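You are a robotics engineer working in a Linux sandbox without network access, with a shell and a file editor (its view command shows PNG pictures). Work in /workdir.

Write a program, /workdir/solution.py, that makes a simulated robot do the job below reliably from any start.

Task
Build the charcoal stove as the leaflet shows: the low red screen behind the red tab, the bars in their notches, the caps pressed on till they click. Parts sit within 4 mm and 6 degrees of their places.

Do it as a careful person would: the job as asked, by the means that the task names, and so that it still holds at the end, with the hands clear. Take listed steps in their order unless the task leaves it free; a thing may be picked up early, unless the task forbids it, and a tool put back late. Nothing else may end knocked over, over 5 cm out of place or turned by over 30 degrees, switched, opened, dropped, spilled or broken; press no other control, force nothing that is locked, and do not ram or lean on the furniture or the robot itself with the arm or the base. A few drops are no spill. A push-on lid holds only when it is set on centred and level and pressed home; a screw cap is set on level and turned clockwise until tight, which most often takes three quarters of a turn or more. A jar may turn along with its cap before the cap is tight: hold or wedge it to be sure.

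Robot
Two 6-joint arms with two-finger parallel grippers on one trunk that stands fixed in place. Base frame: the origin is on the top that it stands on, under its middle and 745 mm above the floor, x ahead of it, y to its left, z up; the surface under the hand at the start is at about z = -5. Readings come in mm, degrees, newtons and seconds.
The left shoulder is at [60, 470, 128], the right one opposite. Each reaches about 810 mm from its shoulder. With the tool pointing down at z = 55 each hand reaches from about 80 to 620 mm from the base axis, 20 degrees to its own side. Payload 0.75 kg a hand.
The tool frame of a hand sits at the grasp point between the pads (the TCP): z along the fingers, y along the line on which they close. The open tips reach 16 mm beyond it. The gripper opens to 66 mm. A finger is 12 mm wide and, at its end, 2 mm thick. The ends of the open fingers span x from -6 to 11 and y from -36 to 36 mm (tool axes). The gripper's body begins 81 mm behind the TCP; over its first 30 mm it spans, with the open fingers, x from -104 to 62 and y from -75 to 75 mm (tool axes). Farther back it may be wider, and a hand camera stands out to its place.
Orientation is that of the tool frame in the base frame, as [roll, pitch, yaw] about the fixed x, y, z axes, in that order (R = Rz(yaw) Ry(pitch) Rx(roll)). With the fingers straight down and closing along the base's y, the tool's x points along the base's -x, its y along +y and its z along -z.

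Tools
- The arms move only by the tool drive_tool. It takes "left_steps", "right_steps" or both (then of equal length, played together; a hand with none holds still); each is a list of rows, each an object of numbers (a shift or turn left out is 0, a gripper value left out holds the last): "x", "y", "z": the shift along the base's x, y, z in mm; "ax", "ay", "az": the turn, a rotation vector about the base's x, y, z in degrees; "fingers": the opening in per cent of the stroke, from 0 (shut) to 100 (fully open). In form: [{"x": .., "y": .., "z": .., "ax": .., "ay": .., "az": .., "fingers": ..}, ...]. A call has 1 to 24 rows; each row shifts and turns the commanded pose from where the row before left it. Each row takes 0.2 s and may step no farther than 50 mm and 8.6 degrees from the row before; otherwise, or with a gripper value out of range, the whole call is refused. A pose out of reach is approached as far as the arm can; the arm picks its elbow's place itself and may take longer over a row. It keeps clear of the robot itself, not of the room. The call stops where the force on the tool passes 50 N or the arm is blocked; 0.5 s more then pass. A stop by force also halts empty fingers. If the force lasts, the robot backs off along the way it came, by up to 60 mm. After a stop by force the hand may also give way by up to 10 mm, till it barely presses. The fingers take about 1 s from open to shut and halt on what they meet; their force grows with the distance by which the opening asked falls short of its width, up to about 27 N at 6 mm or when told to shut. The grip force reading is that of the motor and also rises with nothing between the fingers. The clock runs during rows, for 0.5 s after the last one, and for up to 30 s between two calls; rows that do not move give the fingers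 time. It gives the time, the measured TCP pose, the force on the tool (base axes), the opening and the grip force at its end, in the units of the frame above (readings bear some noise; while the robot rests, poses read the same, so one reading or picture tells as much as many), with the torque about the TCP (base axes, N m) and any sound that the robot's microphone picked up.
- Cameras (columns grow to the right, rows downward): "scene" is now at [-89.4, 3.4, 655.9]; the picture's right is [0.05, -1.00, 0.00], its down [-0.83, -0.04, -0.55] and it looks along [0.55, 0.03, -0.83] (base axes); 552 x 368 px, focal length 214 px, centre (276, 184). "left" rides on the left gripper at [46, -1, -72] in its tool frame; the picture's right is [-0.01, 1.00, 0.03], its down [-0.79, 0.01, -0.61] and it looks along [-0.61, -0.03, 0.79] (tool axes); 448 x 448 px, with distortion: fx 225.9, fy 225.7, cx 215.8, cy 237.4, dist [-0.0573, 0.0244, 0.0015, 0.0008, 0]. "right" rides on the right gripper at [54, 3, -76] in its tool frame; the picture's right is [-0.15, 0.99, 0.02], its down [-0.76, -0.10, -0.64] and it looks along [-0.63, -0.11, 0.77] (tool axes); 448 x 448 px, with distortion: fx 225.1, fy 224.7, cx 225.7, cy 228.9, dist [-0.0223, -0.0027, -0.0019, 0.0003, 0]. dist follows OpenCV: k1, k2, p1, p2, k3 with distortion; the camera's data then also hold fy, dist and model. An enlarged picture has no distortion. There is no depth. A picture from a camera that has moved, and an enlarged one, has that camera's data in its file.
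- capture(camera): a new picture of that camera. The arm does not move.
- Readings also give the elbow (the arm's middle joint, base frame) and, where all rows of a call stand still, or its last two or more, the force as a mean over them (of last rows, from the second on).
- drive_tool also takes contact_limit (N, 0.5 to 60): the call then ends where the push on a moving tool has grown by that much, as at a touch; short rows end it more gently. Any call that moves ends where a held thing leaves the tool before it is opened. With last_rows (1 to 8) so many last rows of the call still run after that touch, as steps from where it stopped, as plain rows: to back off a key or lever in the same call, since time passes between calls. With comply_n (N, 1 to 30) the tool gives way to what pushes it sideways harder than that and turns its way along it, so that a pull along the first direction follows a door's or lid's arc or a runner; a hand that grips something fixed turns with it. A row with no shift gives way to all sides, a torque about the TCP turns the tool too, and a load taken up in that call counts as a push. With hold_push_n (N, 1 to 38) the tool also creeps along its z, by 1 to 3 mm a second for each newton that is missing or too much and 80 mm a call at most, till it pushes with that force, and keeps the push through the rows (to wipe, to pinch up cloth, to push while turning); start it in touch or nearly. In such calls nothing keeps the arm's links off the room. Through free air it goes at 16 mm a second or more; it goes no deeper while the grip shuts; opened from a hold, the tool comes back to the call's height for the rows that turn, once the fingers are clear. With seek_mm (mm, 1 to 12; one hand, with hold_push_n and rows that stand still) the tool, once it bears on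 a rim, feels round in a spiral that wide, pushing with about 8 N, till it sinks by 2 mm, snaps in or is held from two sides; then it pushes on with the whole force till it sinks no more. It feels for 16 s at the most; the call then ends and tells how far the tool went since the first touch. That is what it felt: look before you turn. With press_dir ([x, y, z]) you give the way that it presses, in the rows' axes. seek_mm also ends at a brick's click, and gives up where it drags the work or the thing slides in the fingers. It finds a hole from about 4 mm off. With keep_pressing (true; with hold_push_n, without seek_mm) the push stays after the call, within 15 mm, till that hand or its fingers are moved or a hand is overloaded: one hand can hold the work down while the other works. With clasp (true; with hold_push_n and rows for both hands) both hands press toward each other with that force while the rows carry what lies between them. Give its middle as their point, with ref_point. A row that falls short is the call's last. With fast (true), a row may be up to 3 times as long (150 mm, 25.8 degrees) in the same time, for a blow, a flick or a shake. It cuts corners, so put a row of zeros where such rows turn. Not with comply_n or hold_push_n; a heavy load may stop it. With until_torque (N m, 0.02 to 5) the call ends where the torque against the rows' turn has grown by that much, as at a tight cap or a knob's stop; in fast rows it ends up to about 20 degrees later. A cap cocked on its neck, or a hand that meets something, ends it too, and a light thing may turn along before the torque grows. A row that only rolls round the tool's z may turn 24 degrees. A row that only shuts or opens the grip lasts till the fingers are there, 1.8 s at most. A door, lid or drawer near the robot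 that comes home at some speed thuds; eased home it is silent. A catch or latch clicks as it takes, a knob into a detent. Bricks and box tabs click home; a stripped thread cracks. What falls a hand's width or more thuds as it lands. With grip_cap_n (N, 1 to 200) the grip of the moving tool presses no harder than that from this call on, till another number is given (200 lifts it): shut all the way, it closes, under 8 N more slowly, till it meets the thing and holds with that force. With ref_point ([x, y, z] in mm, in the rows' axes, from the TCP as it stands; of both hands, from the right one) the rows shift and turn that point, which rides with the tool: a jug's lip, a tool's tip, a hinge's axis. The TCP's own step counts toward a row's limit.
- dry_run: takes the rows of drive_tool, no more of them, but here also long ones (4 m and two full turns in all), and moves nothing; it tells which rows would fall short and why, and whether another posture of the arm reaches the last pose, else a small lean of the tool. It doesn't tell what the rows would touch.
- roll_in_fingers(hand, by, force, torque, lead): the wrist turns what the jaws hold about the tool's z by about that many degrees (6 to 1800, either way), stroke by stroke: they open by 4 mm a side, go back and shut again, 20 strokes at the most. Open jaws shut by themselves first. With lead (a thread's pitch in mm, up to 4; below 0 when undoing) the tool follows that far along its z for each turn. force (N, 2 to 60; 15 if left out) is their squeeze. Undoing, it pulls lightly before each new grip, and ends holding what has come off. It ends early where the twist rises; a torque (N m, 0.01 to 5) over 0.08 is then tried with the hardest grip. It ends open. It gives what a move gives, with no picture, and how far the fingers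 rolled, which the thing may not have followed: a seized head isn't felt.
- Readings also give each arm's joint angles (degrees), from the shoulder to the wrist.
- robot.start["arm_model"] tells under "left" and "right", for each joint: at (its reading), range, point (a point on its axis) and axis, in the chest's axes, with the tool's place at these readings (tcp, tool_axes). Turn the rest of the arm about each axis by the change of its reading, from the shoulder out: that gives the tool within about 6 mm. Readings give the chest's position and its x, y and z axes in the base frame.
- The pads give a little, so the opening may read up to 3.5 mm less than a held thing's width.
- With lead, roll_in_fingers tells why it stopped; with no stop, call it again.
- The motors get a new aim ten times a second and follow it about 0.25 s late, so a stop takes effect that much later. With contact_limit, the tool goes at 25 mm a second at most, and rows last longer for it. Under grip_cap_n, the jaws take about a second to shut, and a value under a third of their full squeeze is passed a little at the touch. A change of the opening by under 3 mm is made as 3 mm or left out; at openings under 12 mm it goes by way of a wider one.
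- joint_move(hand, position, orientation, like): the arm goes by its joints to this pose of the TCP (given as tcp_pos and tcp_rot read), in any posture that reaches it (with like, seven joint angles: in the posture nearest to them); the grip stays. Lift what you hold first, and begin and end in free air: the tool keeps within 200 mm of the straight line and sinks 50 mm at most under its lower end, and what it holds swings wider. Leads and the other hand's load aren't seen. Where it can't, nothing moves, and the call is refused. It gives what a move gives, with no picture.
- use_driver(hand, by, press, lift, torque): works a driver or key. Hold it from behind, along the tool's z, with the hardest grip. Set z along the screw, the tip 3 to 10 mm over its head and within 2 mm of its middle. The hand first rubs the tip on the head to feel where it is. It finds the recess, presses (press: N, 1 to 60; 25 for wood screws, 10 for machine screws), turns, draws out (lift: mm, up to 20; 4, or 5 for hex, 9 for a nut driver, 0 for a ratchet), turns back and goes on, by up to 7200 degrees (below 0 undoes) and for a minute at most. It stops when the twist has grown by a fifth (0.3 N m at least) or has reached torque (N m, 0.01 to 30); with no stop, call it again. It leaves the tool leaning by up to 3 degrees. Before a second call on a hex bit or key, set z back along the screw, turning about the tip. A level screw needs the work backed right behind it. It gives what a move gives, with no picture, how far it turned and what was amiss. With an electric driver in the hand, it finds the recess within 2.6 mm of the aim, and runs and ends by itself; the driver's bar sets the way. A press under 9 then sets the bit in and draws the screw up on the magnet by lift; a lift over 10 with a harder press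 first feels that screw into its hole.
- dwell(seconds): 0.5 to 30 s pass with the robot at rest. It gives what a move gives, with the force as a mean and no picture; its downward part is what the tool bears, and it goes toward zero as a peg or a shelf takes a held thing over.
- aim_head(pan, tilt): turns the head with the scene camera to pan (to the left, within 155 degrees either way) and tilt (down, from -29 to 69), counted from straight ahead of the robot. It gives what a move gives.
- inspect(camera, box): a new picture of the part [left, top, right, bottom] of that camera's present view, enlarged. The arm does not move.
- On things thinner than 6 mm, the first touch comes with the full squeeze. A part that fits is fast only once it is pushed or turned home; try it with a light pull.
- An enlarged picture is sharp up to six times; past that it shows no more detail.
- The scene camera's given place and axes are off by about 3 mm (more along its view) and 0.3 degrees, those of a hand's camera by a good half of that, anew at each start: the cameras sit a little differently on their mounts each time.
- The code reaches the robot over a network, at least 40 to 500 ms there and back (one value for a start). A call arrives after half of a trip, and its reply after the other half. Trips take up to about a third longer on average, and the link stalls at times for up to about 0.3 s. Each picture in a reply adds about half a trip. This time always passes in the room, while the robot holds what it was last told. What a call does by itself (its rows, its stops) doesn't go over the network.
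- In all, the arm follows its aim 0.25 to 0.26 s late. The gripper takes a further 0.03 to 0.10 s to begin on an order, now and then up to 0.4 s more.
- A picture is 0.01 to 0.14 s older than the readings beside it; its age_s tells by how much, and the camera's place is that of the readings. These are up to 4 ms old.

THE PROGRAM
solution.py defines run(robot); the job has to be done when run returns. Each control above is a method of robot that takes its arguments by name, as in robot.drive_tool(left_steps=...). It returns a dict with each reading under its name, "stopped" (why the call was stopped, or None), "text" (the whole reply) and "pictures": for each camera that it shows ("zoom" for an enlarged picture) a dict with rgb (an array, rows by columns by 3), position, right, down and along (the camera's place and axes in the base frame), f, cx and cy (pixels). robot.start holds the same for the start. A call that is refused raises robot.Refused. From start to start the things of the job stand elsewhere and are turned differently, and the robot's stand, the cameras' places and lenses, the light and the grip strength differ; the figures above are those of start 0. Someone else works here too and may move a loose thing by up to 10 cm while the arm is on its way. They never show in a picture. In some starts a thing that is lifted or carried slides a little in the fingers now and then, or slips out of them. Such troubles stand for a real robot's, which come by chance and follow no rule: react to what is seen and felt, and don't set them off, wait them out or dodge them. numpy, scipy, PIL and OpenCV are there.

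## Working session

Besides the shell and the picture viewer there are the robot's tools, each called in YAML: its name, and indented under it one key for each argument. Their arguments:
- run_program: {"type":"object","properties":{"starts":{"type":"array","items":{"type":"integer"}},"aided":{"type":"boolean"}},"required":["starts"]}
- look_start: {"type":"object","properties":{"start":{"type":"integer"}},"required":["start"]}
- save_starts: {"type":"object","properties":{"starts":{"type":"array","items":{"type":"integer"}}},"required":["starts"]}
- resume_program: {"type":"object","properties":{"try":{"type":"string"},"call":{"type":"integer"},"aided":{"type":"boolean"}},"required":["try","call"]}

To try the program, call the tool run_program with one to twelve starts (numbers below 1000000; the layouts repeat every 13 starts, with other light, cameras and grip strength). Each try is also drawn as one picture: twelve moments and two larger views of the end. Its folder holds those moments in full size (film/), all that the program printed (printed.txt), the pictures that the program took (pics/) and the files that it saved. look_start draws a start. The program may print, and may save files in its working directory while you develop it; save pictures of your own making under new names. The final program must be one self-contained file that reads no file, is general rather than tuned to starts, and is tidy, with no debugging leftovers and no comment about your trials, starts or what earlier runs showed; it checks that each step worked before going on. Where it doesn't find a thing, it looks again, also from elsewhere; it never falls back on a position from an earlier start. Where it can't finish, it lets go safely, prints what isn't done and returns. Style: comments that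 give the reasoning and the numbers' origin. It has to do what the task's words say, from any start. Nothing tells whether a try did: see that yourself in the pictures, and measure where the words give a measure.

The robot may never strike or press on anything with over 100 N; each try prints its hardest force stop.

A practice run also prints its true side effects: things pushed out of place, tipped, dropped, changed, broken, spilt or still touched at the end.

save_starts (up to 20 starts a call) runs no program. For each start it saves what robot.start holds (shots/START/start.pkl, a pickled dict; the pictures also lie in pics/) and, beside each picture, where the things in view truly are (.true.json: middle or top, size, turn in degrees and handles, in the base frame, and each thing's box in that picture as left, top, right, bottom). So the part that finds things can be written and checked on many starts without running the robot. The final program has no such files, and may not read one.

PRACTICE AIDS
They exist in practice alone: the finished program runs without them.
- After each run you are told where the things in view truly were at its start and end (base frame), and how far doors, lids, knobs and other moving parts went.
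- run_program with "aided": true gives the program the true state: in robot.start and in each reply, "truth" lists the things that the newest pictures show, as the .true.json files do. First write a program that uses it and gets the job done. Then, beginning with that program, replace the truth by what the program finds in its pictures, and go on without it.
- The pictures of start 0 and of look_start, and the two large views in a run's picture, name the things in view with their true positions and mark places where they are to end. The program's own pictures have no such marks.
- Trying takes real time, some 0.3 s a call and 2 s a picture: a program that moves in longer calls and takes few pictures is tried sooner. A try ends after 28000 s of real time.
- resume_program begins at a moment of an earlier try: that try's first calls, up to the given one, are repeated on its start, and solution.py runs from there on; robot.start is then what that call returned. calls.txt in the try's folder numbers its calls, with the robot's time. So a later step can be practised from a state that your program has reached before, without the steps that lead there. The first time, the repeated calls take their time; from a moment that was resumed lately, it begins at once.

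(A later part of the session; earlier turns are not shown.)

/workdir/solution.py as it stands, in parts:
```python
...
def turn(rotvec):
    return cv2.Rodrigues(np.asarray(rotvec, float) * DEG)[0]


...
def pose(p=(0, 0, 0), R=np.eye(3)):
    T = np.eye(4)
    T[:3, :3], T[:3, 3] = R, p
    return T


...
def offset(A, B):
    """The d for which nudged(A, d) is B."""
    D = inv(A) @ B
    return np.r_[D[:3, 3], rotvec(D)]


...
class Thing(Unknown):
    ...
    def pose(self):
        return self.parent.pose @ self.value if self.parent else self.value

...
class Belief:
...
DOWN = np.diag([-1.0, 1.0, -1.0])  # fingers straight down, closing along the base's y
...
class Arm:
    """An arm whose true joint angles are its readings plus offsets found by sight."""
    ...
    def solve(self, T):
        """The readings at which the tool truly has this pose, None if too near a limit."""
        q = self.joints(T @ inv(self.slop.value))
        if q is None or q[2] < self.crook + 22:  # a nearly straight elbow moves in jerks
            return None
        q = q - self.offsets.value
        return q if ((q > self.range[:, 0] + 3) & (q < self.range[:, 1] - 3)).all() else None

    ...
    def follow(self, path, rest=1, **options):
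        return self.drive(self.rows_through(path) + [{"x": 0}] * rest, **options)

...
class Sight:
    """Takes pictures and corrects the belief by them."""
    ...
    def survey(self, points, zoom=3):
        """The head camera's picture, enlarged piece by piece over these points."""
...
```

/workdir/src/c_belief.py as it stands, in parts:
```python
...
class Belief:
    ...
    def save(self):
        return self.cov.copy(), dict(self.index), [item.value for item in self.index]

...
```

```bash
cd /workdir && cat src/a_geom.py src/b_shapes.py src/c_belief.py
```

```text
import itertools

import cv2
import numpy as np
from scipy import ndimage
from scipy.spatial.transform import Rotation

# ----------------------------------------------------------------------------
# Poses: 4 x 4 matrices, lengths in mm, angles in degrees
# ----------------------------------------------------------------------------
X, Y, Z = np.eye(3)
DEG = np.pi / 180


def unit(v):
    v = np.asarray(v, float)
    return v / np.maximum(np.linalg.norm(v, axis=-1, keepdims=True), 1e-9)


def norm(v):
    return float(np.linalg.norm(v))


def turn(rotvec):
    return cv2.Rodrigues(np.asarray(rotvec, float) * DEG)[0]


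def rotvec(R):
    return Rotation.from_matrix(R[:3, :3]).as_rotvec() / DEG


def pose(p=(0, 0, 0), R=np.eye(3)):
    T = np.eye(4)
    T[:3, :3], T[:3, 3] = R, p
    return T


def flat_pose(x, y, z, yaw=0.0):
    return pose((x, y, z), turn(Z * yaw))


def inv(T):
    return pose(-T[:3, :3].T @ T[:3, 3], T[:3, :3].T)


def apply(T, points):
    return np.asarray(points, float) @ T[:3, :3].T + T[:3, 3]


def shifted(T, d):
    return pose(T[:3, 3] + d, T[:3, :3])


def nudged(T, d):
    """T moved by d = (shift, turn), both in T's own axes."""
    return T @ pose(d[:3], turn(d[3:6]))


def offset(A, B):
    """The d for which nudged(A, d) is B."""
    D = inv(A) @ B
    return np.r_[D[:3, 3], rotvec(D)]


def between(A, B, t):
    """The pose at share t of the straight way from A to B."""
    return nudged(A, offset(A, B) * t)


def yaw_of(T):
    return np.arctan2(T[1, 0], T[0, 0]) / DEG


def angle(a, b):
    return float(np.arccos(np.clip(unit(a) @ unit(b), -1, 1)) / DEG)


def wrap(a, period=360.0):
    return (a + period / 2) % period - period / 2


def twists(T):
    """Rows: what each component of d in nudged(T, d) does, as (v, w) with dp = v + w x p."""
    axes = T[:3, :3].T
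    return np.block([[axes, 0 * axes], [np.cross(T[:3, 3], axes) * DEG, axes * DEG]])


def box(xs, ys, zs):
    return np.sort(np.array([xs, ys, zs], float).T, axis=0)


def corners(b):
    return np.array(list(itertools.product(*b.T)))


def box_distance(boxes, points):
    """Distance of each point from the nearest box, below zero inside one."""
    d = np.maximum(boxes[:, 0] - points[:, None], points[:, None] - boxes[:, 1])
    return (np.linalg.norm(np.maximum(d, 0), axis=2) + np.minimum(d.max(2), 0)).min(1)


def blocked(boxes, points, eye, grow):
    """Which points are hidden from the eye by the boxes, these grown by so much."""
    ray = eye - points
    ray = np.where(abs(ray) < 1e-6, 1e-6, ray)[:, None]
    a = (boxes[:, 0] - grow - points[:, None]) / ray
    b = (boxes[:, 1] + grow - points[:, None]) / ray
    enter, leave = np.minimum(a, b).max(2), np.maximum(a, b).min(2)
    return ((leave > enter) & (leave > 0) & (enter < 1)).any(1)


# ----------------------------------------------------------------------------
# The kit. Its measures were taken from enlarged pictures; the kit's size
# varies, so all of them are multiplied by one scale that is found at run time.
# ----------------------------------------------------------------------------
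PITCH = 100.0  # from the base's middle to a socket, along either side
PLATE_TOP = 15.0  # the base's plate above the table
SOCKET_TOP, TRAY_TOP, TRAY_MIDDLE = 22.0, 12.0, 41.75
POST_TOP, PIN_TOP = 120.0, 128.0
SCREEN_HALF, TALL, LOW = 95.2, 95.0, 50.0
NOTCHES, NOTCH_DEPTH = (50.0, 0.0, -50.0), 8.0
BOARD_TOP, RAIL_TOP, RACK_FLOOR = 10.0, 18.0, 12.0  # where the loose parts rest
EDGE_STEP = 1.5  # spacing of the points that stand for an edge


def prism(outline, low, high, axes=(0, 1, 2), smooth=False, faint=False):
    """Edge points of an anticlockwise outline drawn out from low to high.

    A row holds the point, the edge's direction, the normals of its two faces,
    and a flag for edges that show only where they bound the silhouette.
    """
    rows = []

    def edge(a, b, n1, n2, flag):
        n = max(1, round(norm(b - a) / EDGE_STEP))
        along = (np.arange(n)[:, None] + 0.5) / n
        rows.append(np.c_[a + along * (b - a), np.tile(np.r_[unit(b - a), n1, n2, flag], (n, 1))])

    u, v, w = np.eye(3)[list(axes)]
    ring = [a * u + b * v for a, b in outline]
    sides = list(zip(ring, ring[1:] + ring[:1]))
    normals = [unit((b - a) @ v * u - (b - a) @ u * v) for a, b in sides]
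    for i, (a, b) in enumerate(sides):
        edge(a + low * w, b + low * w, normals[i], -w, faint)
        edge(a + high * w, b + high * w, normals[i], w, faint)
        edge(a + low * w, a + high * w, normals[i], normals[i - 1], smooth or faint)
    return np.vstack(rows)


def box_edges(b, faint=False):
    (x0, y0, z0), (x1, y1, z1) = b
    return prism([(x0, y0), (x1, y0), (x1, y1), (x0, y1)], z0, z1, faint=faint)


def cylinder(radius, low, high):
    a = np.arange(32) * np.pi / 16
    return prism(radius * np.c_[np.cos(a), np.sin(a)], low, high, smooth=True)


def frame(x, y, inner_x, inner_y, wall, height):
    """Four walls round an opening with these half widths."""
    ox, oy = inner_x + wall, inner_y + wall
    return ([box((x + s * inner_x, x + s * ox), (y - oy, y + oy), (0, height)) for s in (-1, 1)]
            + [box((x - ox, x + ox), (y + s * inner_y, y + s * oy), (0, height)) for s in (-1, 1)])


class Shape:
    """A part's model. The origin is the middle of its underside, x runs along it."""

    def __init__(self, name, boxes, edges=None, bulk=None, symmetry=2):
        self.name, self.boxes, self.symmetry = name, np.array(boxes), symmetry
        e = np.vstack(edges or [box_edges(b) for b in boxes])
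        for a, b in ((1, -1), (-1, 1)):  # where two boxes lie flush there is no edge
            e = e[box_distance(self.boxes, e[:, :3] + 0.05 * (a * e[:, 6:9] + b * e[:, 9:12])) > 0]
        # Shuffled, so that any leading share of the points covers the whole shape.
        e = np.random.default_rng(0).permutation(e)
        self.points, self.tangents = e[:, :3], e[:, 3:6]
        self.normals, self.outline_only = (e[:, 6:9], e[:, 9:12]), e[:, 12] > 0
        self.bounds = np.array([self.points.min(0), self.points.max(0)])
        self.bulk = np.array(bulk or [self.bounds])  # what a hand must keep clear of


def base_shape():
    plate = box((-122, 122), (-122, 122), (-3, 0))
    boxes = [box((-134, -122), (-30, 30), (-3, 2))]  # the red tab is on the -x side
    bulk = [box((-134, 122), (-122, 122), (-PLATE_TOP, 0)), box((-82, 82), (-84, 84), (0, TRAY_TOP))]
    for y in (-1, 1):
        boxes += frame(0, y * TRAY_MIDDLE, 78.75, 38.75, 3, TRAY_TOP)
        for x in (-1, 1):
            walls = frame(x * PITCH, y * PITCH, 10.35, 10.35, 2.95, SOCKET_TOP)
            boxes += walls
            bulk.append(np.array([walls[0][0], walls[1][1]]))
    return Shape("base", boxes + [plate], [box_edges(b) for b in boxes] + [box_edges(plate, faint=True)], bulk, 1)


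def grate_shape():
    handle = box((-27, 27), (-6, 6), (18, 38))
    rails = [box((-77.5, 77.5), (s * 31.5, s * 37.5), (12, 18)) for s in (-1, 1)]
    rungs = [box((x - 3, x + 3), (-31.5, 31.5), (12, 18)) for x in np.linspace(-74.5, 74.5, 10)]
    return Shape("grate", [handle] + rails + rungs, bulk=[handle, box((-77.5, 77.5), (-37.5, 37.5), (0, 18))])


def post_shape():
    ribs = [box((x * 1.85, x * 10), (y * 1.85, y * 10), (0, POST_TOP)) for x in (-1, 1) for y in (-1, 1)]
    core = [box((-4, 4), (-4, 4), (0, POST_TOP)), box((-2.8, 2.8), (-2.8, 2.8), (POST_TOP, PIN_TOP))]
    pin = [cylinder(4, POST_TOP, PIN_TOP - 1.5)]
    pin = [pin[0][pin[0][:, 12] > 0]]  # of the polished pin only the sides show
    bulk = [box((-10, 10), (-10, 10), (0, POST_TOP)), box((-4, 4), (-4, 4), (0, PIN_TOP))]
    return Shape("post", ribs + core, [box_edges(b) for b in ribs] + pin, bulk, 4)


def screen_shape(name, height, notches=()):
    h, floor = SCREEN_HALF, height - NOTCH_DEPTH
    outline = [(-h, height), (-h, 4), (4 - h, 0), (h - 4, 0), (h, 4), (h, height)]
    for x in notches:
        outline += [(x + 9.3, height), (x + 6.8, height - 2.5), (x + 6.8, floor),
                    (x - 6.8, floor), (x - 6.8, height - 2.5), (x - 9.3, height)]
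    ends = [h] + [x + d for x in notches for d in (9.3, -9.3)] + [-h]
    boxes = [box((4 - h, h - 4), (-1, 1), (0, floor)), box((-h, h), (-1, 1), (4, floor))]
    boxes += [box(ends[i:i + 2], (-1, 1), (4, height)) for i in range(0, len(ends), 2)]
    return Shape(name, boxes, [prism(outline, -1, 1, axes=(0, 2, 1))])


def cap_shape():
    boxes = [box((-a, a), (-b, b), (0, 13)) for a, b in ((12, 4.9), (9.1, 9.1), (4.9, 12))]
    bulk = [box((-a, a), (-b, b), (0, 15)) for a, b in ((13, 6), (10.5, 10.5), (6, 13))]
    return Shape("cap", boxes + [box((-5, 5), (-5, 5), (0, 15.5))], [cylinder(13, 0, 13)], bulk, 1)


def leaflet_shape():
    """The leaflet is a board that leans back by 30 degrees; its size does not follow the kit's."""
    shape = Shape("leaflet", [box((0, 0.5), (-218, 218), (0, 312))], symmetry=1)
    shape.bulk = np.array([box((-6, 90), (-224, 224), (0, 318))])
    return shape


BASE, GRATE, POST, CAP, LEAFLET = base_shape(), grate_shape(), post_shape(), cap_shape(), leaflet_shape()
TALL_SCREEN = screen_shape("tall screen", TALL)
NOTCHED_SCREEN = screen_shape("notched screen", TALL, NOTCHES)
LOW_SCREEN = screen_shape("low screen", LOW)
SCREENS = (TALL_SCREEN, NOTCHED_SCREEN, LOW_SCREEN)
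BAR = Shape("bar", [box((-115, 115), (-6, 6), (0, 12))])


# ----------------------------------------------------------------------------
# What is not known exactly: one Kalman filter holds the cameras' and joints'
# errors, the kit's scale and the pose of every part
# ----------------------------------------------------------------------------
class Unknown:
    """A vector or a pose under estimation."""

    def __init__(self, value):
        self.value = np.array(value, float)
        self.size = 6 if self.value.ndim == 2 else len(self.value)

    def move(self, d):
        self.value = nudged(self.value, d) if self.value.ndim == 2 else self.value + d


class Thing(Unknown):
    """A part. Its value is its pose in its parent: the base, a hand, or None for the room."""

    def __init__(self, shape, T, parent=None):
        super().__init__(T)
        self.shape, self.parent = shape, parent

    @property
    def pose(self):
        return self.parent.pose @ self.value if self.parent else self.value

    def levers(self):
        """How the pose follows each unknown that it hangs on."""
        return {**(self.parent.levers() if self.parent else {}), self: twists(self.pose)}


class Belief:
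    def __init__(self):
        self.index, self.cov = {}, np.zeros((0, 0))

    def reset(self, item, sd, about=None):
        """Forget what was learnt of the item; it is now known to within sd."""
        if item not in self.index:
            self.index[item] = len(self.cov) + np.arange(item.size)
            self.cov = np.pad(self.cov, (0, item.size))
        self.fade(item, 0.0)
        self.loosen(item, sd, about)
        return item

    def fade(self, item, share):
        i = self.index[item]
        self.cov[i] *= share
        self.cov[:, i] *= share

    def loosen(self, item, sd, about=None):
        """Add doubt. For a pose, about is the frame on it whose shifts and turns sd means."""
        root = np.diag(np.broadcast_to(sd, item.size).astype(float))
        if about is not None:
            root = root @ twists(about) / [1, 1, 1, DEG, DEG, DEG]
        self.cov[np.ix_(self.index[item], self.index[item])] += root.T @ root

    def spread(self, item):
        return np.sqrt(np.diag(self.cov)[self.index[item]])

    def modes(self, items):
        """Columns: changes of the whole state, of unit likelihood, that span the doubt in items."""
        i = np.concatenate([self.index[item] for item in items])
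        size, axes = np.linalg.eigh(self.cov[np.ix_(i, i)])
        keep = size > 1e-10
        return self.cov[:, i] @ axes[:, keep] / np.sqrt(size[keep])

    def move(self, d):
        for item, i in self.index.items():
            item.move(d[i])

    def save(self):
        return self.cov.copy(), dict(self.index), [item.value for item in self.index]

    def restore(self, saved):
        self.cov, self.index = saved[0].copy(), dict(saved[1])
        for item, value in zip(self.index, saved[2]):
            item.value = value
```

```bash
cd /workdir && cat src/d_arm.py; cat exp/e4.py
```

```text
# ----------------------------------------------------------------------------
# The arms
# ----------------------------------------------------------------------------
DOWN = np.diag([-1.0, 1.0, -1.0])  # fingers straight down, closing along the base's y
STROKE = 66.0
TIP = 16.0  # the fingertips beyond the TCP


class Trouble(Exception):
    """A step did not work out."""


def wedge(a, b):
    """Corners of the solid between two cross sections (z, x from, x to, y from, y to)."""
    return np.array([[x, y, z] for z, *r in (a, b) for x in r[:2] for y in r[2:]], float)


def skin(solid, spacing):
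    """Points over the surface of a wedge."""
    c = solid.reshape(2, 2, 2, 3)
    counts = [int(np.linalg.norm(np.diff(c, axis=i), axis=-1).max() / spacing) + 2 for i in range(3)]
    grid = np.array(list(itertools.product(*[np.linspace(0, 1, n) for n in counts])))
    grid = grid[((grid == 0) | (grid == 1)).any(1)]
    w = np.stack([1 - grid, grid], -1)
    return np.einsum("ni,nj,nk,ijkd->nd", w[:, 0], w[:, 1], w[:, 2], c)


# The hand in the tool frame, from the robot's data sheet and its pictures.
FINGER = [wedge((TIP, -6, 6, 0, 2), (-46, -24, 24, 1.5, 26)), wedge((-46, -25, 25, 1.5, 29), (-81, -20, 20, 3, 30))]
PALM = [wedge((z0, x0, x1, -y, y), (z1, x0, x1, -y, y)) for x0, x1, y, z0, z1 in (
    (-36, 36, 75, -104, -81),  # the fingers' rail
    (-104, -55, 25, -140, -85),  # the bracket opposite the camera
    (-60, 25, 25, -150, -100),  # the motor
    (-25, 25, 32, -215, -150),  # the wrist
    (38, 70, 14, -95, -62))]  # the camera
FINGER_SKIN = np.vstack([skin(FINGER[0], 9), skin(FINGER[1], 15)])
PALM_SKIN = np.vstack([skin(solid, 17) for solid in PALM])


def both_fingers(points, opening):
    return [(points + Y * opening / 2) * [1, side, 1] for side in (-1, 1)]


def camera_pose(picture):
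    u, _, v = np.linalg.svd(np.array([picture["right"], picture["down"], picture["along"]], float).T)
    return pose(picture["position"], u @ v)


class Arm:
    """An arm whose true joint angles are its readings plus offsets found by sight."""

    # What the offsets leave unexplained, in mm and degrees; it changes over about 150 mm of travel.
    SLOP, SLOP_RANGE = np.array([0.4, 0.4, 0.4, 0.1, 0.1, 0.1]), 150.0
    # Half the lost motion of each joint when it reverses, and what a N m of load adds at the shoulder.
    PLAY, PLAY_PER_TORQUE = np.array([0.15, 0.12, 0.42, 0.16, 0.24, 0.17]), 0.085

    def __init__(self, robot, side, belief):
        self.robot, self.side, self.belief = robot, side, belief
        model = robot.start["arm_model"][side]
        _, shoulder, _, elbow, _, wrist, _ = np.array(model["point"])
        self.sign = np.sign(model["axis"][0][2])
        self.shoulder = shoulder + robot.start["chest position"]
        self.lengths = norm(elbow - shoulder), norm(wrist - elbow), norm(model["tcp"] - wrist)
        self.crook = angle(elbow - shoulder, Z) * np.sign((elbow - shoulder)[:2] @ (wrist - shoulder)[:2]) - model["at"][1]
        self.range = np.delete(np.array(model["range"]), 2, axis=0)  # the third entry is no joint
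        self.range[4, 0] = 8  # the wrist stays bent one way, clear of its singular pose
        self.reading = robot.start
        self.q = self.joints(self.read_pose())
        self.heading = np.zeros(6)  # where each joint stands in its lost motion, -1 to 1
        self.load = None
        self.offsets = belief.reset(Unknown(np.zeros(6)), [0.7, 0.8, 1.0, 2.2, 2.2, 2.5])
        self.slop = belief.reset(Unknown(pose()), self.SLOP)
        mount = inv(self.read_pose()) @ camera_pose(robot.start["pictures"][side])
        self.camera = belief.reset(Thing(None, mount, self), [1.5, 1.5, 2.0, 0.25, 0.25, 0.25])

    def read_pose(self):
        rpy = self.reading[self.side + "_tcp_rot"]
        return pose(self.reading[self.side + "_tcp_pos"], Rotation.from_euler("xyz", rpy, degrees=True).as_matrix())

    @property
    def opening(self):
        return self.reading[self.side + "_grip_width"]

    @property
    def pose(self):
        """The best guess of where the tool truly is."""
        return self.chain(self.q + self.offsets.value)[0] @ self.slop.value

    def levers(self):
        T, points, axes = self.chain(self.q + self.offsets.value)
        return {self.offsets: np.c_[np.cross(points, axes), axes] * DEG, self.slop: twists(T @ self.slop.value)}

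    def chain(self, q):
        """The tool's pose, and a point on each joint's axis with that axis."""
        upper, fore, hand = self.lengths
        swing = turn(Z * self.sign * q[0])
        elbow = self.shoulder + upper * (swing @ turn(Y * (q[1] + self.crook)))[:, 2]
        forearm = swing @ turn(Y * (q[1] + q[2])) @ turn(Z * self.sign * q[3])
        wrist = elbow + fore * forearm[:, 2]
        R = forearm @ turn(Y * q[4]) @ turn(Z * self.sign * q[5])
        axes = [Z * self.sign, swing[:, 1], swing[:, 1], forearm[:, 2] * self.sign, forearm[:, 1], R[:, 2] * self.sign]
        return pose(wrist + hand * R[:, 2], R), np.array([self.shoulder] * 2 + [elbow] + [wrist] * 3), np.array(axes)

    def joints(self, T):
        """The elbow-up joint angles for a tool pose, None beyond the arm's length."""
        upper, fore, hand = self.lengths
        wrist = T[:3, 3] - hand * T[:3, 2] - self.shoulder
        d = norm(wrist)
        if not 60 < d < upper + fore - 0.5:
            return None
        swing = np.arctan2(wrist[1], wrist[0]) / DEG
        lean = np.arctan2(norm(wrist[:2]), wrist[2])
        lift = (lean - np.arccos((upper ** 2 + d * d - fore ** 2) / (2 * upper * d))) / DEG - self.crook
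        slope = (lean + np.arccos((fore ** 2 + d * d - upper ** 2) / (2 * fore * d))) / DEG
        W = (turn(Z * swing) @ turn(Y * slope)).T @ T[:3, :3]
        roll, bend, spin = np.arctan2([W[1, 2], norm(W[:2, 2]), W[2, 1]], [W[0, 2], W[2, 2], -W[2, 0]]) / DEG
        return np.array([self.sign * swing, lift, slope - lift, self.sign * roll, bend, self.sign * spin])

    def solve(self, T):
        """The readings at which the tool truly has this pose, None if too near a limit."""
        q = self.joints(T @ inv(self.slop.value))
        if q is None or q[2] < self.crook + 22:  # a nearly straight elbow moves in jerks
            return None
        q = q - self.offsets.value
        return q if ((q > self.range[:, 0] + 3) & (q < self.range[:, 1] - 3)).all() else None

    def solids(self):
        """Corners of convex solids that cover hand and arm, in the room."""
        T, (shoulder, _, elbow, wrist, *_), _ = self.chain(self.q + self.offsets.value)
        hand = [s for solid in FINGER for s in both_fingers(solid, self.opening)] + PALM
        cube = corners(box((-1, 1), (-1, 1), (-1, 1)))
        links = [(elbow, wrist, 28), (shoulder, elbow, 45), (shoulder - 100 * Z, shoulder, 50)]
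        return [apply(T, s) for s in hand] + [np.vstack([a + r * cube, b + r * cube]) for a, b, r in links]

    def drive(self, rows, **options):
        """Send rows, 24 to a call, up to the first stop. Returns why it stopped, or None."""
        before = self.q
        for i in range(0, len(rows), 24):
            self.reading = self.robot.drive_tool(**{self.side + "_steps": rows[i:i + 24]}, **options)
            if self.reading["stopped"]:
                break
        self.q = self.joints(self.read_pose())
        if self.q is None:
            self.q = np.delete(self.reading[self.side + "_joint angles"], 2)
        d = offset(self.chain(before)[0], self.read_pose())
        kept = np.exp(-(norm(d[:3]) + 3 * norm(d[3:])) / self.SLOP_RANGE)
        self.slop.value = between(pose(), self.slop.value, kept)
        self.belief.fade(self.slop, kept)
        self.belief.loosen(self.slop, self.SLOP * np.sqrt(1.1 - kept ** 2))
        return self.reading["stopped"]

    def play(self):
        _, points, _ = self.chain(self.q)
        torque = 0.016 * norm((points[3] - points[0])[:2])  # the arm weighs like 16 N at the wrist
        return self.PLAY + np.eye(6)[1] * self.PLAY_PER_TORQUE * torque

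    def rows_through(self, path):
        """Rows that lead through these readings; the command takes up each joint's lost motion."""
        play, rows = self.play(), []
        q, last = self.q, self.chain(self.q + play * self.heading)[0]
        for goal in path:
            self.heading = np.where(abs(goal - q) > 0.04, np.sign(goal - q), self.heading)
            q, T = goal, self.chain(goal + play * self.heading)[0]
            d = np.r_[T[:3, 3] - last[:3, 3], rotvec(T[:3, :3] @ last[:3, :3].T)]
            n = int(max(norm(d[:3]) / 48, norm(d[3:]) / 8.4)) + 1  # a row's limits
            rows += [dict(zip(("x", "y", "z", "ax", "ay", "az"), (d / n).tolist())) for _ in range(n)]
            last = T
        return rows

    def line(self, A, B, step):
        """Readings along the straight way from pose A to B, a row's step apart; None if out of reach."""
        d = offset(A, B)
        n = int(max(norm(d[:3]), 5 * norm(d[3:])) / step) + 1
        path = [self.solve(nudged(A, d * (i + 1) / n)) for i in range(n)]
        return None if any(q is None for q in path) else path

    def follow(self, path, rest=1, **options):
        return self.drive(self.rows_through(path) + [{"x": 0}] * rest, **options)

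    def straight(self, T, step=12.0, **options):
        path = self.line(self.pose, T, step)
        if path is None:
            path = [self.solve(T)]
            if path[0] is None or abs(path[0] - self.q).max() > 8:
                raise Trouble(f"the {self.side} hand cannot reach that far")
        return self.follow(path, **options)

    def fingers(self, opening, wait=1):
        self.drive([{"fingers": float(np.clip(100 * opening / STROKE, 0, 100))}] + [{"x": 0}] * wait)


import pickle
def debug_fit(*a): pass
def run(robot):
    b=Belief(); arms=[Arm(robot,s,b) for s in('left','right')]; S=Sight(robot,b,arms)
    for a in arms:
        a.straight(shifted(a.pose,Z*(290-a.pose[2,3])),25)
        T=pose([290,-a.sign*640,330],turn(Z*-a.sign*35)@turn(Y*-20)@DOWN)
        a.straight(T,35); print(offset(T,a.pose).round(1))
    v=S.survey(np.array([[x,y,z] for x,z in((0,0),(650,200)) for y in(-450,720)]))
    pickle.dump((robot.start,[a.reading for a in arms],v.rgb,v.f,v.centre+.5),open('data.pkl','wb'))
```

```bash
cd /workdir && cat src/e_vision.py
```

```text
# ----------------------------------------------------------------------------
# Sight: the models' edges are matched with the pictures' edges
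# ----------------------------------------------------------------------------
DIRECTIONS = 12  # edge directions that the coarse search tells apart


class View:
    """A picture without distortion. It is valid as long as its camera has not moved."""

    def __init__(self, rgb, f, centre, camera, arms):
        self.rgb, self.f, self.centre, self.camera = rgb, f, np.array(centre) - 0.5, camera
        self.size = np.array(rgb.shape[1::-1])
        self.log = np.log(rgb.astype(np.float32) + 25)  # contrast counts alike in light and shade
        self._distances = None
        hidden = np.zeros(rgb.shape[:2], np.uint8)
        for arm in arms:
            solids = arm.solids()
            for solid in solids[:4] if camera is arm.camera else solids:  # its own camera sees the fingers only
                if apply(inv(camera.pose), solid)[:, 2].min() > 1:
                    hull = cv2.convexHull(self.pixels(solid).clip(-2e4, 2e4).astype(np.int32))
                    cv2.fillConvexPoly(hidden, hull, 1)
        self.free = cv2.dilate(hidden, np.ones((9, 9))) == 0

    def pixels(self, points):
        c = apply(inv(self.camera.pose), points)
        return self.centre + self.f * c[..., :2] / np.maximum(c[..., 2:], 1)

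    def on_level(self, pixels, z):
        """Where the rays through these pixels meet the level z."""
        C = self.camera.pose
        rays = np.c_[(pixels - self.centre) / self.f, np.ones(len(pixels))] @ C[:3, :3].T
        return C[:3, 3] + rays * (z - C[2, 3]) / np.minimum(rays[:, 2:], -1e-3)

    def at(self, image, pixels):
        i = (pixels + 0.5).astype(int).clip(0, self.size - 1)
        return image[i[..., 1], i[..., 0]]

    def shows(self, pixels):
        return ((pixels > 2) & (pixels < self.size - 3)).all(-1) & self.at(self.free, pixels)

    def edge_distance(self, pixels, normals):
        """Pixels from each place to the nearest edge that runs across its normal."""
        if self._distances is None:
            smooth = cv2.GaussianBlur(self.log, (0, 0), 0.9)
            gx, gy = cv2.Sobel(smooth, -1, 1, 0) / 8, cv2.Sobel(smooth, -1, 0, 1) / 8
            a, b = (cv2.GaussianBlur(m.mean(2), (0, 0), 0.8) for m in (gx * gx - gy * gy, 2 * gx * gy))
            power, doubled = np.hypot(a, b), np.arctan2(b, a)
            rows, columns = np.indices(power.shape, dtype=np.float32)
            dx, dy = np.cos(doubled / 2), np.sin(doubled / 2)
            crest = power > max(6 * np.percentile(power, 40), 0.008 ** 2)  # well above the grain
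            for s in (-1, 1):
                crest &= power >= 0.95 * cv2.remap(power, columns + s * dx, rows + s * dy, cv2.INTER_LINEAR)
            self._distances = np.array([cv2.distanceTransform(
                1 - (crest & (np.cos(doubled - 2 * np.pi * k / DIRECTIONS) > 0.85)).astype(np.uint8), cv2.DIST_L2, 3)
                for k in range(DIRECTIONS)]).clip(0, 999)
        k = np.round(np.arctan2(normals[..., 1], normals[..., 0]) / np.pi * DIRECTIONS).astype(int) % DIRECTIONS
        i = (pixels + 0.5).astype(int).clip(0, self.size - 1)
        return self._distances[k, i[..., 1], i[..., 0]]

    def edges_across(self, pixels, normals, reach):
        """Along each normal: the offsets of the edges there, and their strengths from 0 to 1."""
        steps = np.arange(-reach - 1, reach + 1.1, 0.5)
        line = pixels[:, None] + steps[:, None] * normals[:, None]
        tangents = (normals[:, ::-1] * [1, -1])[:, None]
        profile = np.mean([cv2.remap(self.log, (line + a * tangents).astype(np.float32), None, cv2.INTER_CUBIC,
                                     borderMode=cv2.BORDER_REPLICATE) for a in (-2.1, -0.7, 0.7, 2.1)], axis=0)
        slope = np.sqrt(((profile[:, 2:] - profile[:, :-2]) ** 2).mean(2))
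        left, middle, right = slope[:, :-2], slope[:, 1:-1], slope[:, 2:]
        # A crest beside a much stronger one is only the camera's sharpening.
        crest = (middle > left) & (middle >= right) & (middle > 0.4 * ndimage.maximum_filter1d(middle, 9, axis=1))
        offsets = steps[2:-2] + np.where(crest, 0.25 * (left - right) / np.minimum(left - 2 * middle + right, -1e-9), 0)
        return offsets, np.where(crest, middle ** 3 / (middle ** 3 + 0.045 ** 3), 0)


class Trace:
    """The edge points of one thing that one view should show, and how they follow the unknowns."""

    def __init__(self, sight, view, thing, most=700):
        self.view, self.thing, self.sight = view, thing, sight
        shape, T, k = thing.shape, thing.pose, sight.scale_of(thing.shape)
        eye = view.camera.pose[:3, 3]
        to_eye = apply(inv(T), eye) / k - shape.points
        front1, front2 = ((n * to_eye).sum(1) > 0 for n in shape.normals)
        i = np.flatnonzero(np.where(shape.outline_only, front1 ^ front2, front1 | front2))
        i = i[view.shows(view.pixels(apply(T, shape.points[i] * k)))]
        share = min(1.0, 1.5 * most / max(len(i), 1))
        i = i[:round(len(i) * share)]
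        for other in sight.things + ([] if thing in sight.things else [thing]):
            to_other, j = inv(other.pose), sight.scale_of(other.shape)
            points, local_eye = apply(to_other @ T, shape.points[i] * k) / j, apply(to_other, eye) / j
            hidden = blocked(other.shape.bounds[None], points, local_eye, 1.0)
            hidden[hidden] = blocked(other.shape.boxes, points[hidden], local_eye, -0.05 if other is thing else 0.2)
            i = i[~hidden]
        self.points = apply(T, shape.points[i] * k)
        self.pixels = view.pixels(self.points)
        step = view.pixels(self.points + shape.tangents[i] @ T[:3, :3].T) - self.pixels
        self.normals = unit(step)[:, ::-1] * [1, -1]
        self.lengths = np.linalg.norm(step, axis=1) * EDGE_STEP / share  # pixels of edge that a point stands for
        self.zoom = view.f / np.linalg.norm(self.points - eye, axis=1)  # pixels per mm

    def rates(self, modes):
        """Pixel shifts per mode: points x 2 x modes."""
        index, C = self.sight.belief.index, self.view.camera.pose
        twist = (sum(lever.T @ modes[index[u]] for u, lever in self.thing.levers().items())
                 - sum(lever.T @ modes[index[u]] for u, lever in self.view.camera.levers().items()))
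        c = apply(inv(C), self.points)
        A = (C[:3, :2].T - (c[:, :2] / c[:, 2:])[:, :, None] * C[:3, 2]) * (self.view.f / c[:, 2])[:, None, None]
        rates = np.concatenate([A, np.cross(self.points[:, None], A)], axis=2) @ twist
        if self.thing.shape is not LEAFLET:
            growth = (self.points - self.thing.pose[:3, 3]) / self.sight.k
            rates += (A @ growth[:, :, None]) * modes[index[self.sight.scale]]
        return rates


class Sight:
    """Takes pictures and corrects the belief by them."""

    def __init__(self, robot, belief, arms):
        self.robot, self.belief, self.arms, self.things = robot, belief, arms, []
        self.scale = belief.reset(Unknown([1.0]), 0.05)
        self.head = belief.reset(Thing(None, camera_pose(robot.start["pictures"]["scene"])), [3, 3, 5, 0.3, 0.3, 0.3])
        self.names = {self.head: "scene", **{arm.camera: arm.side for arm in arms}}
        self.random = np.random.default_rng(0)

    @property
    def k(self):
        return self.scale.value[0]

    def scale_of(self, shape):
        return 1.0 if shape is LEAFLET else self.k

    def outline(self, thing):
        return apply(thing.pose, corners(thing.shape.bounds) * self.scale_of(thing.shape))

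    def raw_pixels(self, camera, points):
        """Where points lie in the camera's whole picture, and that picture's size."""
        lens = self.robot.start["pictures"][self.names[camera]]
        c = apply(inv(camera.pose), points)
        return [lens["cx"], lens["cy"]] + lens["f"] * c[:, :2] / np.maximum(c[:, 2:], 1), np.array(lens["rgb"].shape[1::-1])

    def enlarge(self, camera, low, high):
        picture = self.robot.inspect(camera=self.names[camera], box=[int(v) for v in (*low, *high)])["pictures"]["zoom"]
        return View(picture["rgb"], picture["f"], (picture["cx"], picture["cy"]), camera, self.arms)

    def look(self, camera, points, margin=8):
        """An enlarged picture of these points; beyond six times it would show no more."""
        pixels, size = self.raw_pixels(camera, points)
        low, high = (pixels.min(0) - margin).clip(0, size), (pixels.max(0) + margin).clip(0, size)
        half = size / 2 * np.clip(((high - low) / size).max(), 1 / 6, 1)
        middle = ((low + high) / 2).clip(half, size - half)
        return self.enlarge(camera, middle - half, middle + half)

    def traces(self, views, things, most=700):
        traces = [Trace(self, view, thing, most) for view in views for thing in things]
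        return [t for t in traces if len(t.points) >= 5]

    def match(self, views, things):
        """The share of the things' edges that the views show within a pixel or so of their places."""
        hits, total = 0.0, 1e-9
        for t in self.traces(views, things):
            offsets, strengths = t.view.edges_across(t.pixels, t.normals, 4)
            near = abs(offsets) < np.clip(0.4 * t.zoom, 1.1, 2.5)[:, None]
            aligned = t.view.edge_distance(t.pixels, t.normals) < 3.5
            hits += t.lengths @ (((strengths * near).max(1) > 0.2) & aligned)
            total += t.lengths.sum()
        return hits / max(total, 60.0)  # a few pixels of edge prove nothing

    def search(self, traces, modes):
        """The likeliest of many guesses drawn from the belief, refined by drawing round the best."""
        rates = [t.rates(modes) for t in traces]
        flat = np.concatenate(rates).reshape(-1, modes.shape[1])
        _, doubt, axes = np.linalg.svd(flat / np.sqrt(len(flat) / 2), full_matrices=False)
        axes, doubt = axes[doubt > 0.4], doubt[doubt > 0.4]  # in pixels
        if norm(doubt) < 1.5:
            return np.zeros(modes.shape[1])
        rates = [(r @ axes.T).astype(np.float32) for r in rates]
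        total = sum(np.sqrt(t.lengths).sum() for t in traces)
        guesses = self.random.normal(size=(3000, len(doubt))) * self.random.uniform(0.2, 1.6, (3000, 1))
        for width in np.geomspace(max(norm(doubt) / 4, 1.6), 1.2, 3 + int(np.log2(norm(doubt)))):
            score = -0.003 * (guesses ** 2).sum(1)
            for t, r in zip(traces, rates):
                d = t.view.edge_distance(t.pixels.astype(np.float32) + np.tensordot(guesses.astype(np.float32), r, (1, 2)), t.normals)
                score += 1 / (1 + (d / width) ** 2) @ np.sqrt(t.lengths) / total
            best = guesses[np.argsort(-score)[:40]]
            scatter = self.random.normal(size=(1200, len(doubt))) * self.random.uniform(0.2, 1.2, (1200, 1))
            guesses = np.vstack([best, np.repeat(best, 30, 0) + scatter * np.minimum(width / doubt, 0.6)])
        return best[0] @ axes

    def fit(self, views, things, least=0.45):
        """Correct the belief so that the things' edges meet the views'.

        Returns the share of edges that then match. Below least, or where it
        would take an unlikely change, the belief stays as it was and 0 is returned.
        """
        belief, saved = self.belief, self.belief.save()
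        unknowns = {u: None for item in things + [v.camera for v in views] for u in item.levers()}
        modes = belief.modes([self.scale, *unknowns])
        traces = self.traces(views, things, 60 + 200 // (len(views) * len(things)))
        if not traces:
            return 0.0
        z = self.search(traces, modes)
        belief.move(modes @ z)
        for reach, widths in ((6, (2.0, 1.4)), (4, (1.4, 1.0)), (3, (0.8, 0.7))):
            traces = self.traces(views, things)
            if not traces:
                belief.restore(saved)
                return 0.0
            J = np.concatenate([np.einsum("na,nam->nm", t.normals, t.rates(modes)) for t in traces])
            offsets, strengths = map(np.concatenate, zip(*[t.view.edges_across(t.pixels, t.normals, reach) for t in traces]))
            # Errors run along an edge: 25 pixels of it count as one measurement,
            # good to half a pixel plus the 0.15 mm by which bevels shift it.
            trust = np.concatenate([np.minimum(t.lengths / 25, 1) / (0.25 + (0.15 * t.zoom) ** 2) for t in traces])
            step = np.zeros(len(z))
            for width in np.repeat(widths, 3):
                pull = strengths * np.exp(-0.5 * ((offsets - (J @ step)[:, None]) / width) ** 2)
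                total = pull.sum(1) + 1e-9
                weighted = J.T * (trust * total / (total + 0.2))
                information = weighted @ J + np.eye(len(z))
                step = np.linalg.solve(information, weighted @ ((pull * offsets).sum(1) / total) - z)
            z = z + step
            belief.move(modes @ step)
        quality = self.match(views, things)
        if quality < least or z @ z > 60:
            debug_fit(self, views, things, quality, z, False)  #DBG
            belief.restore(saved)
            return 0.0
        belief.cov -= modes @ (np.eye(len(z)) - np.linalg.inv(information)) @ modes.T
        debug_fit(self, views, things, quality, z, True)  #DBG
        return quality

    def survey(self, points, zoom=3):
        """The head camera's picture, enlarged piece by piece over these points."""
        pixels, size = self.raw_pixels(self.head, points)
        whole = self.enlarge(self.head, (0, 0), size)
        zoom = zoom * 220 / whole.f  # about a pixel per mm on the table, whatever the lens
        canvas = cv2.warpAffine(whole.rgb, np.array([[zoom, 0, 0], [0, zoom, 0]]), tuple((size * zoom).astype(int)),
                                flags=cv2.INTER_CUBIC, borderMode=cv2.BORDER_REPLICATE)
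        plain = canvas.astype(np.float32)
        low, high, tile = pixels.min(0).clip(0, size), pixels.max(0).clip(0, size), size / zoom
        low = np.minimum(low, size - tile)
        starts = [np.linspace(a, max(a, b - t), int((b - a) / (t - 3)) + 1) for a, b, t in zip(low, high, tile)]
        for start in itertools.product(*starts):
            piece = self.enlarge(self.head, start, start + tile)
            s = zoom * whole.f / piece.f
            M = np.c_[s * np.eye(2), zoom * whole.centre - s * piece.centre]
            rgb = cv2.warpAffine(piece.rgb, M, canvas.shape[1::-1], flags=cv2.INTER_CUBIC, borderMode=cv2.BORDER_REPLICATE)
            inside = cv2.warpAffine(np.ones(piece.free.shape, np.uint8), M, canvas.shape[1::-1], flags=cv2.INTER_NEAREST) > 0
            gain = np.median((plain[inside] + 1) / (rgb[inside] + 1.0), axis=0)  # each piece has its own exposure
            canvas[inside] = (rgb[inside] * gain).clip(0, 255)
        return View(canvas, zoom * whole.f, zoom * whole.centre + 0.5, self.head, self.arms)
```

```bash
cd /workdir && python3 -c "
import pickle,numpy as np
from PIL import Image
for s in (1,3,5,6,7,8,9,11,12):
    d=pickle.load(open(f'runs/007_start{s}/data.pkl','rb'))
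    print(s,d[2].shape,d[3],d[4], d[0]['left_tcp_pos'],d[0]['right_tcp_pos'], d[0]['head pan, tilt'])
    Image.fromarray(d[2]).save(f'/tmp/sv{s}.png')
"; cat runs/007_start1/calls.txt | head -40
```

```text
1 (1147, 1721, 3) 660.0 [859.8100189  572.85349716] [375.1, 181.1, 214.5] [314.7, -157.8, 215.1] [17.5, 60.9]
3 (848, 1272, 3) 660.0 [635.38128492 423.37011173] [372.7, 186.3, 215.1] [324.7, -136.6, 215.0] [14.0, 48.7]
5 (1141, 1712, 3) 660.0 [855.36600846 569.89351199] [334.6, 110.3, 219.5] [329.1, -126.8, 219.9] [8.4, 59.2]
6 (1065, 1597, 3) 660.0 [798.         531.68421053] [306.9, 174.7, 241.3] [275.1, -83.4, 273.8] [20.2, 56.7]
7 (889, 1334, 3) 660.0 [666.54395604 444.12637363] [335.1, 108.2, 211.7] [306.4, -175.2, 287.8] [13.0, 61.0]
8 (1068, 1602, 3) 660.0 [800.10422164 533.08575198] [335.3, 107.7, 240.1] [360.7, -208.6, 220.3] [2.5, 56.9]
9 (891, 1336, 3) 660.0 [667.76605505 444.94036697] [338.3, 98.0, 240.7] [275.1, -222.4, 329.9] [5.8, 53.9]
11 (1144, 1716, 3) 660.0 [856.97668394 570.96632124] [331.1, 118.8, 215.1] [320.3, -147.4, 266.0] [12.0, 50.5]
12 (953, 1430, 3) 660.0 [714.39870436 476.00058893] [328.2, 128.1, 219.1] [328.8, -126.1, 254.6] [18.7, 59.7]
1 1.6 s drive_tool
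2 5.3 s drive_tool
3 6.8 s drive_tool
4 10.5 s drive_tool
5 10.6 s inspect
6 10.9 s inspect
7 11.2 s inspect
8 11.5 s inspect
9 11.8 s inspect
10 12.1 s inspect
11 12.4 s inspect
12 12.7 s inspect
13 13.0 s inspect
14 13.3 s inspect
```

View /tmp/sv1.png

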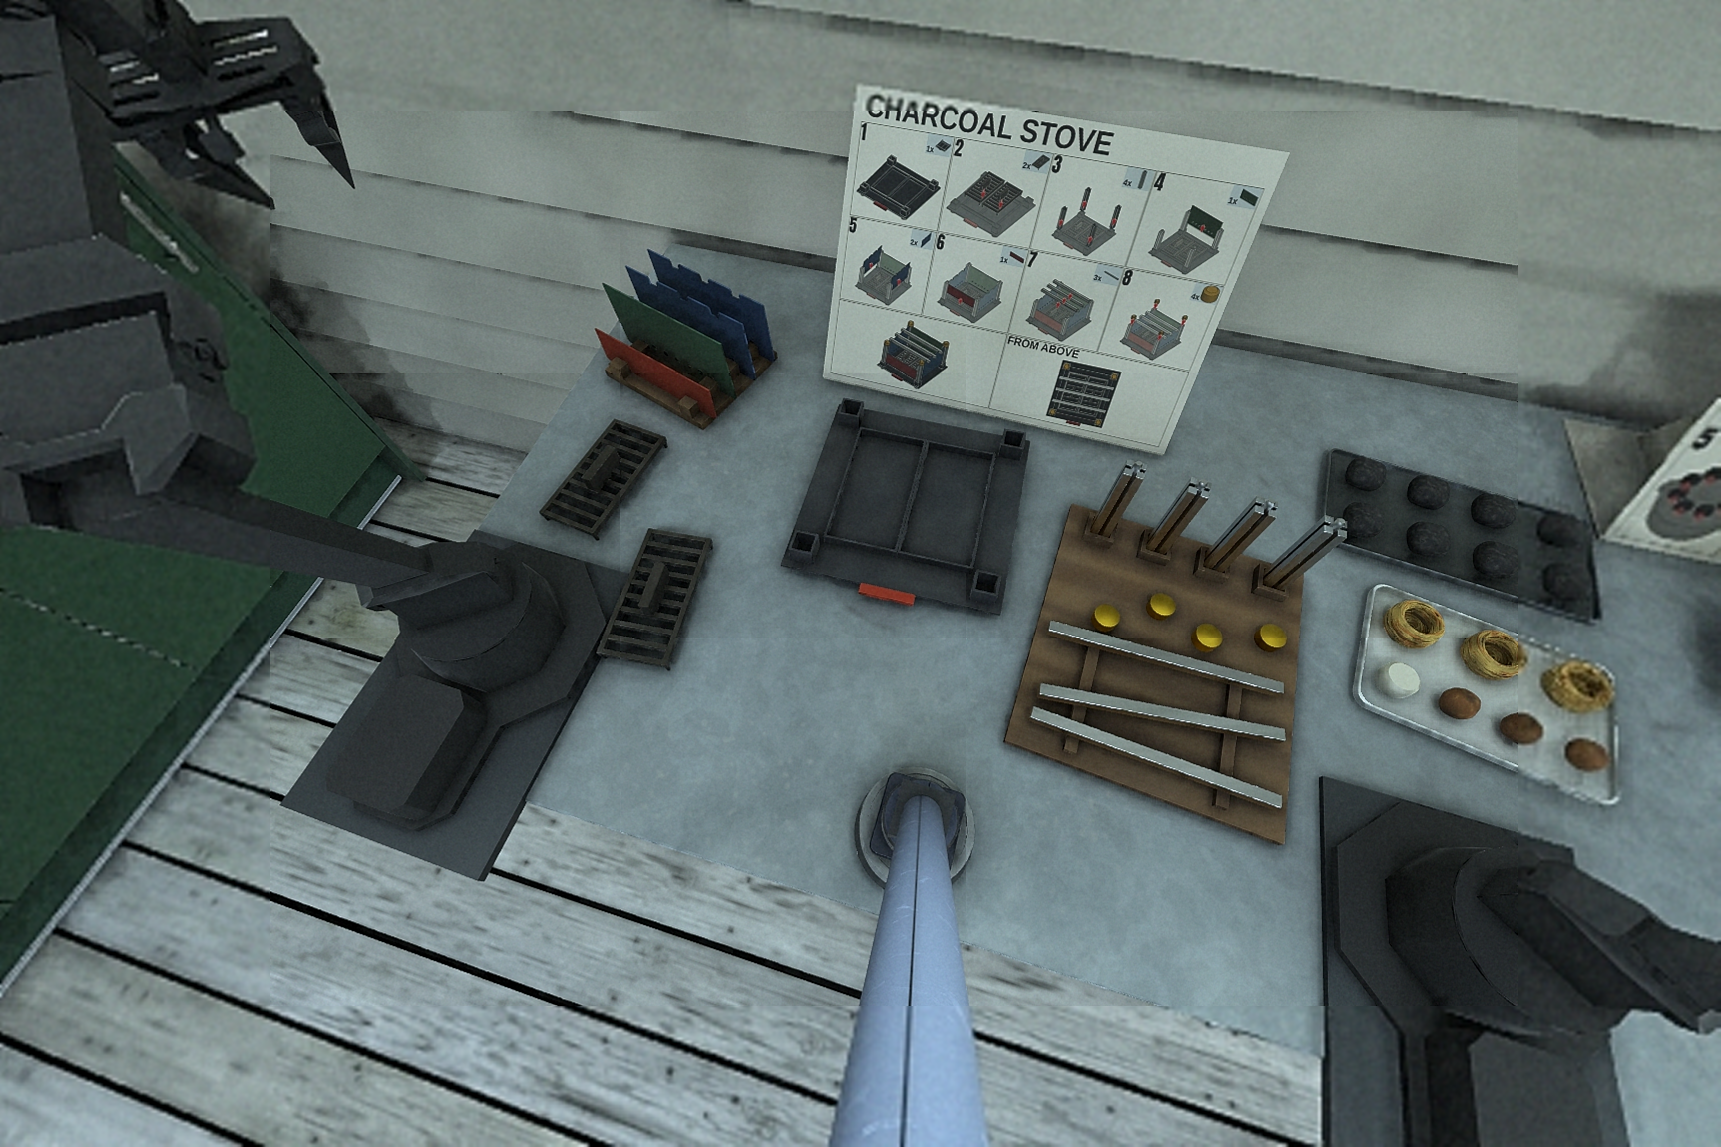

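```bash
cd /workdir && cat > exp/e4.py <<'EOF'
import pickle
def debug_fit(*a): pass
def run(robot):
    b=Belief(); arms=[Arm(robot,s,b) for s in('left','right')]; S=Sight(robot,b,arms)
    for a in arms:
        T=pose([290,-a.sign*640,330],turn(Z*-a.sign*35)@turn(Y*-20)@DOWN)
        g=a.solve(T); print(a.q.round(1),g.round(1))
        mid=np.r_[a.q[0],g[1:]]
        path=list(np.linspace(a.q,mid,10)[1:])+list(np.linspace(mid,g,14)[1:])
        a.follow(path); print(offset(T,a.pose).round(1))
    v=S.survey(np.array([[x,y,z] for x,z in((0,0),(650,200)) for y in(-450,720)]))
    pickle.dump((robot.start,[a.reading for a in arms],v.rgb,v.f,v.centre+.5),open('data.pkl','wb'))
EOF
cat src/[a-e]_*.py exp/e4.py > solution.py
```

```text
(no output)
```

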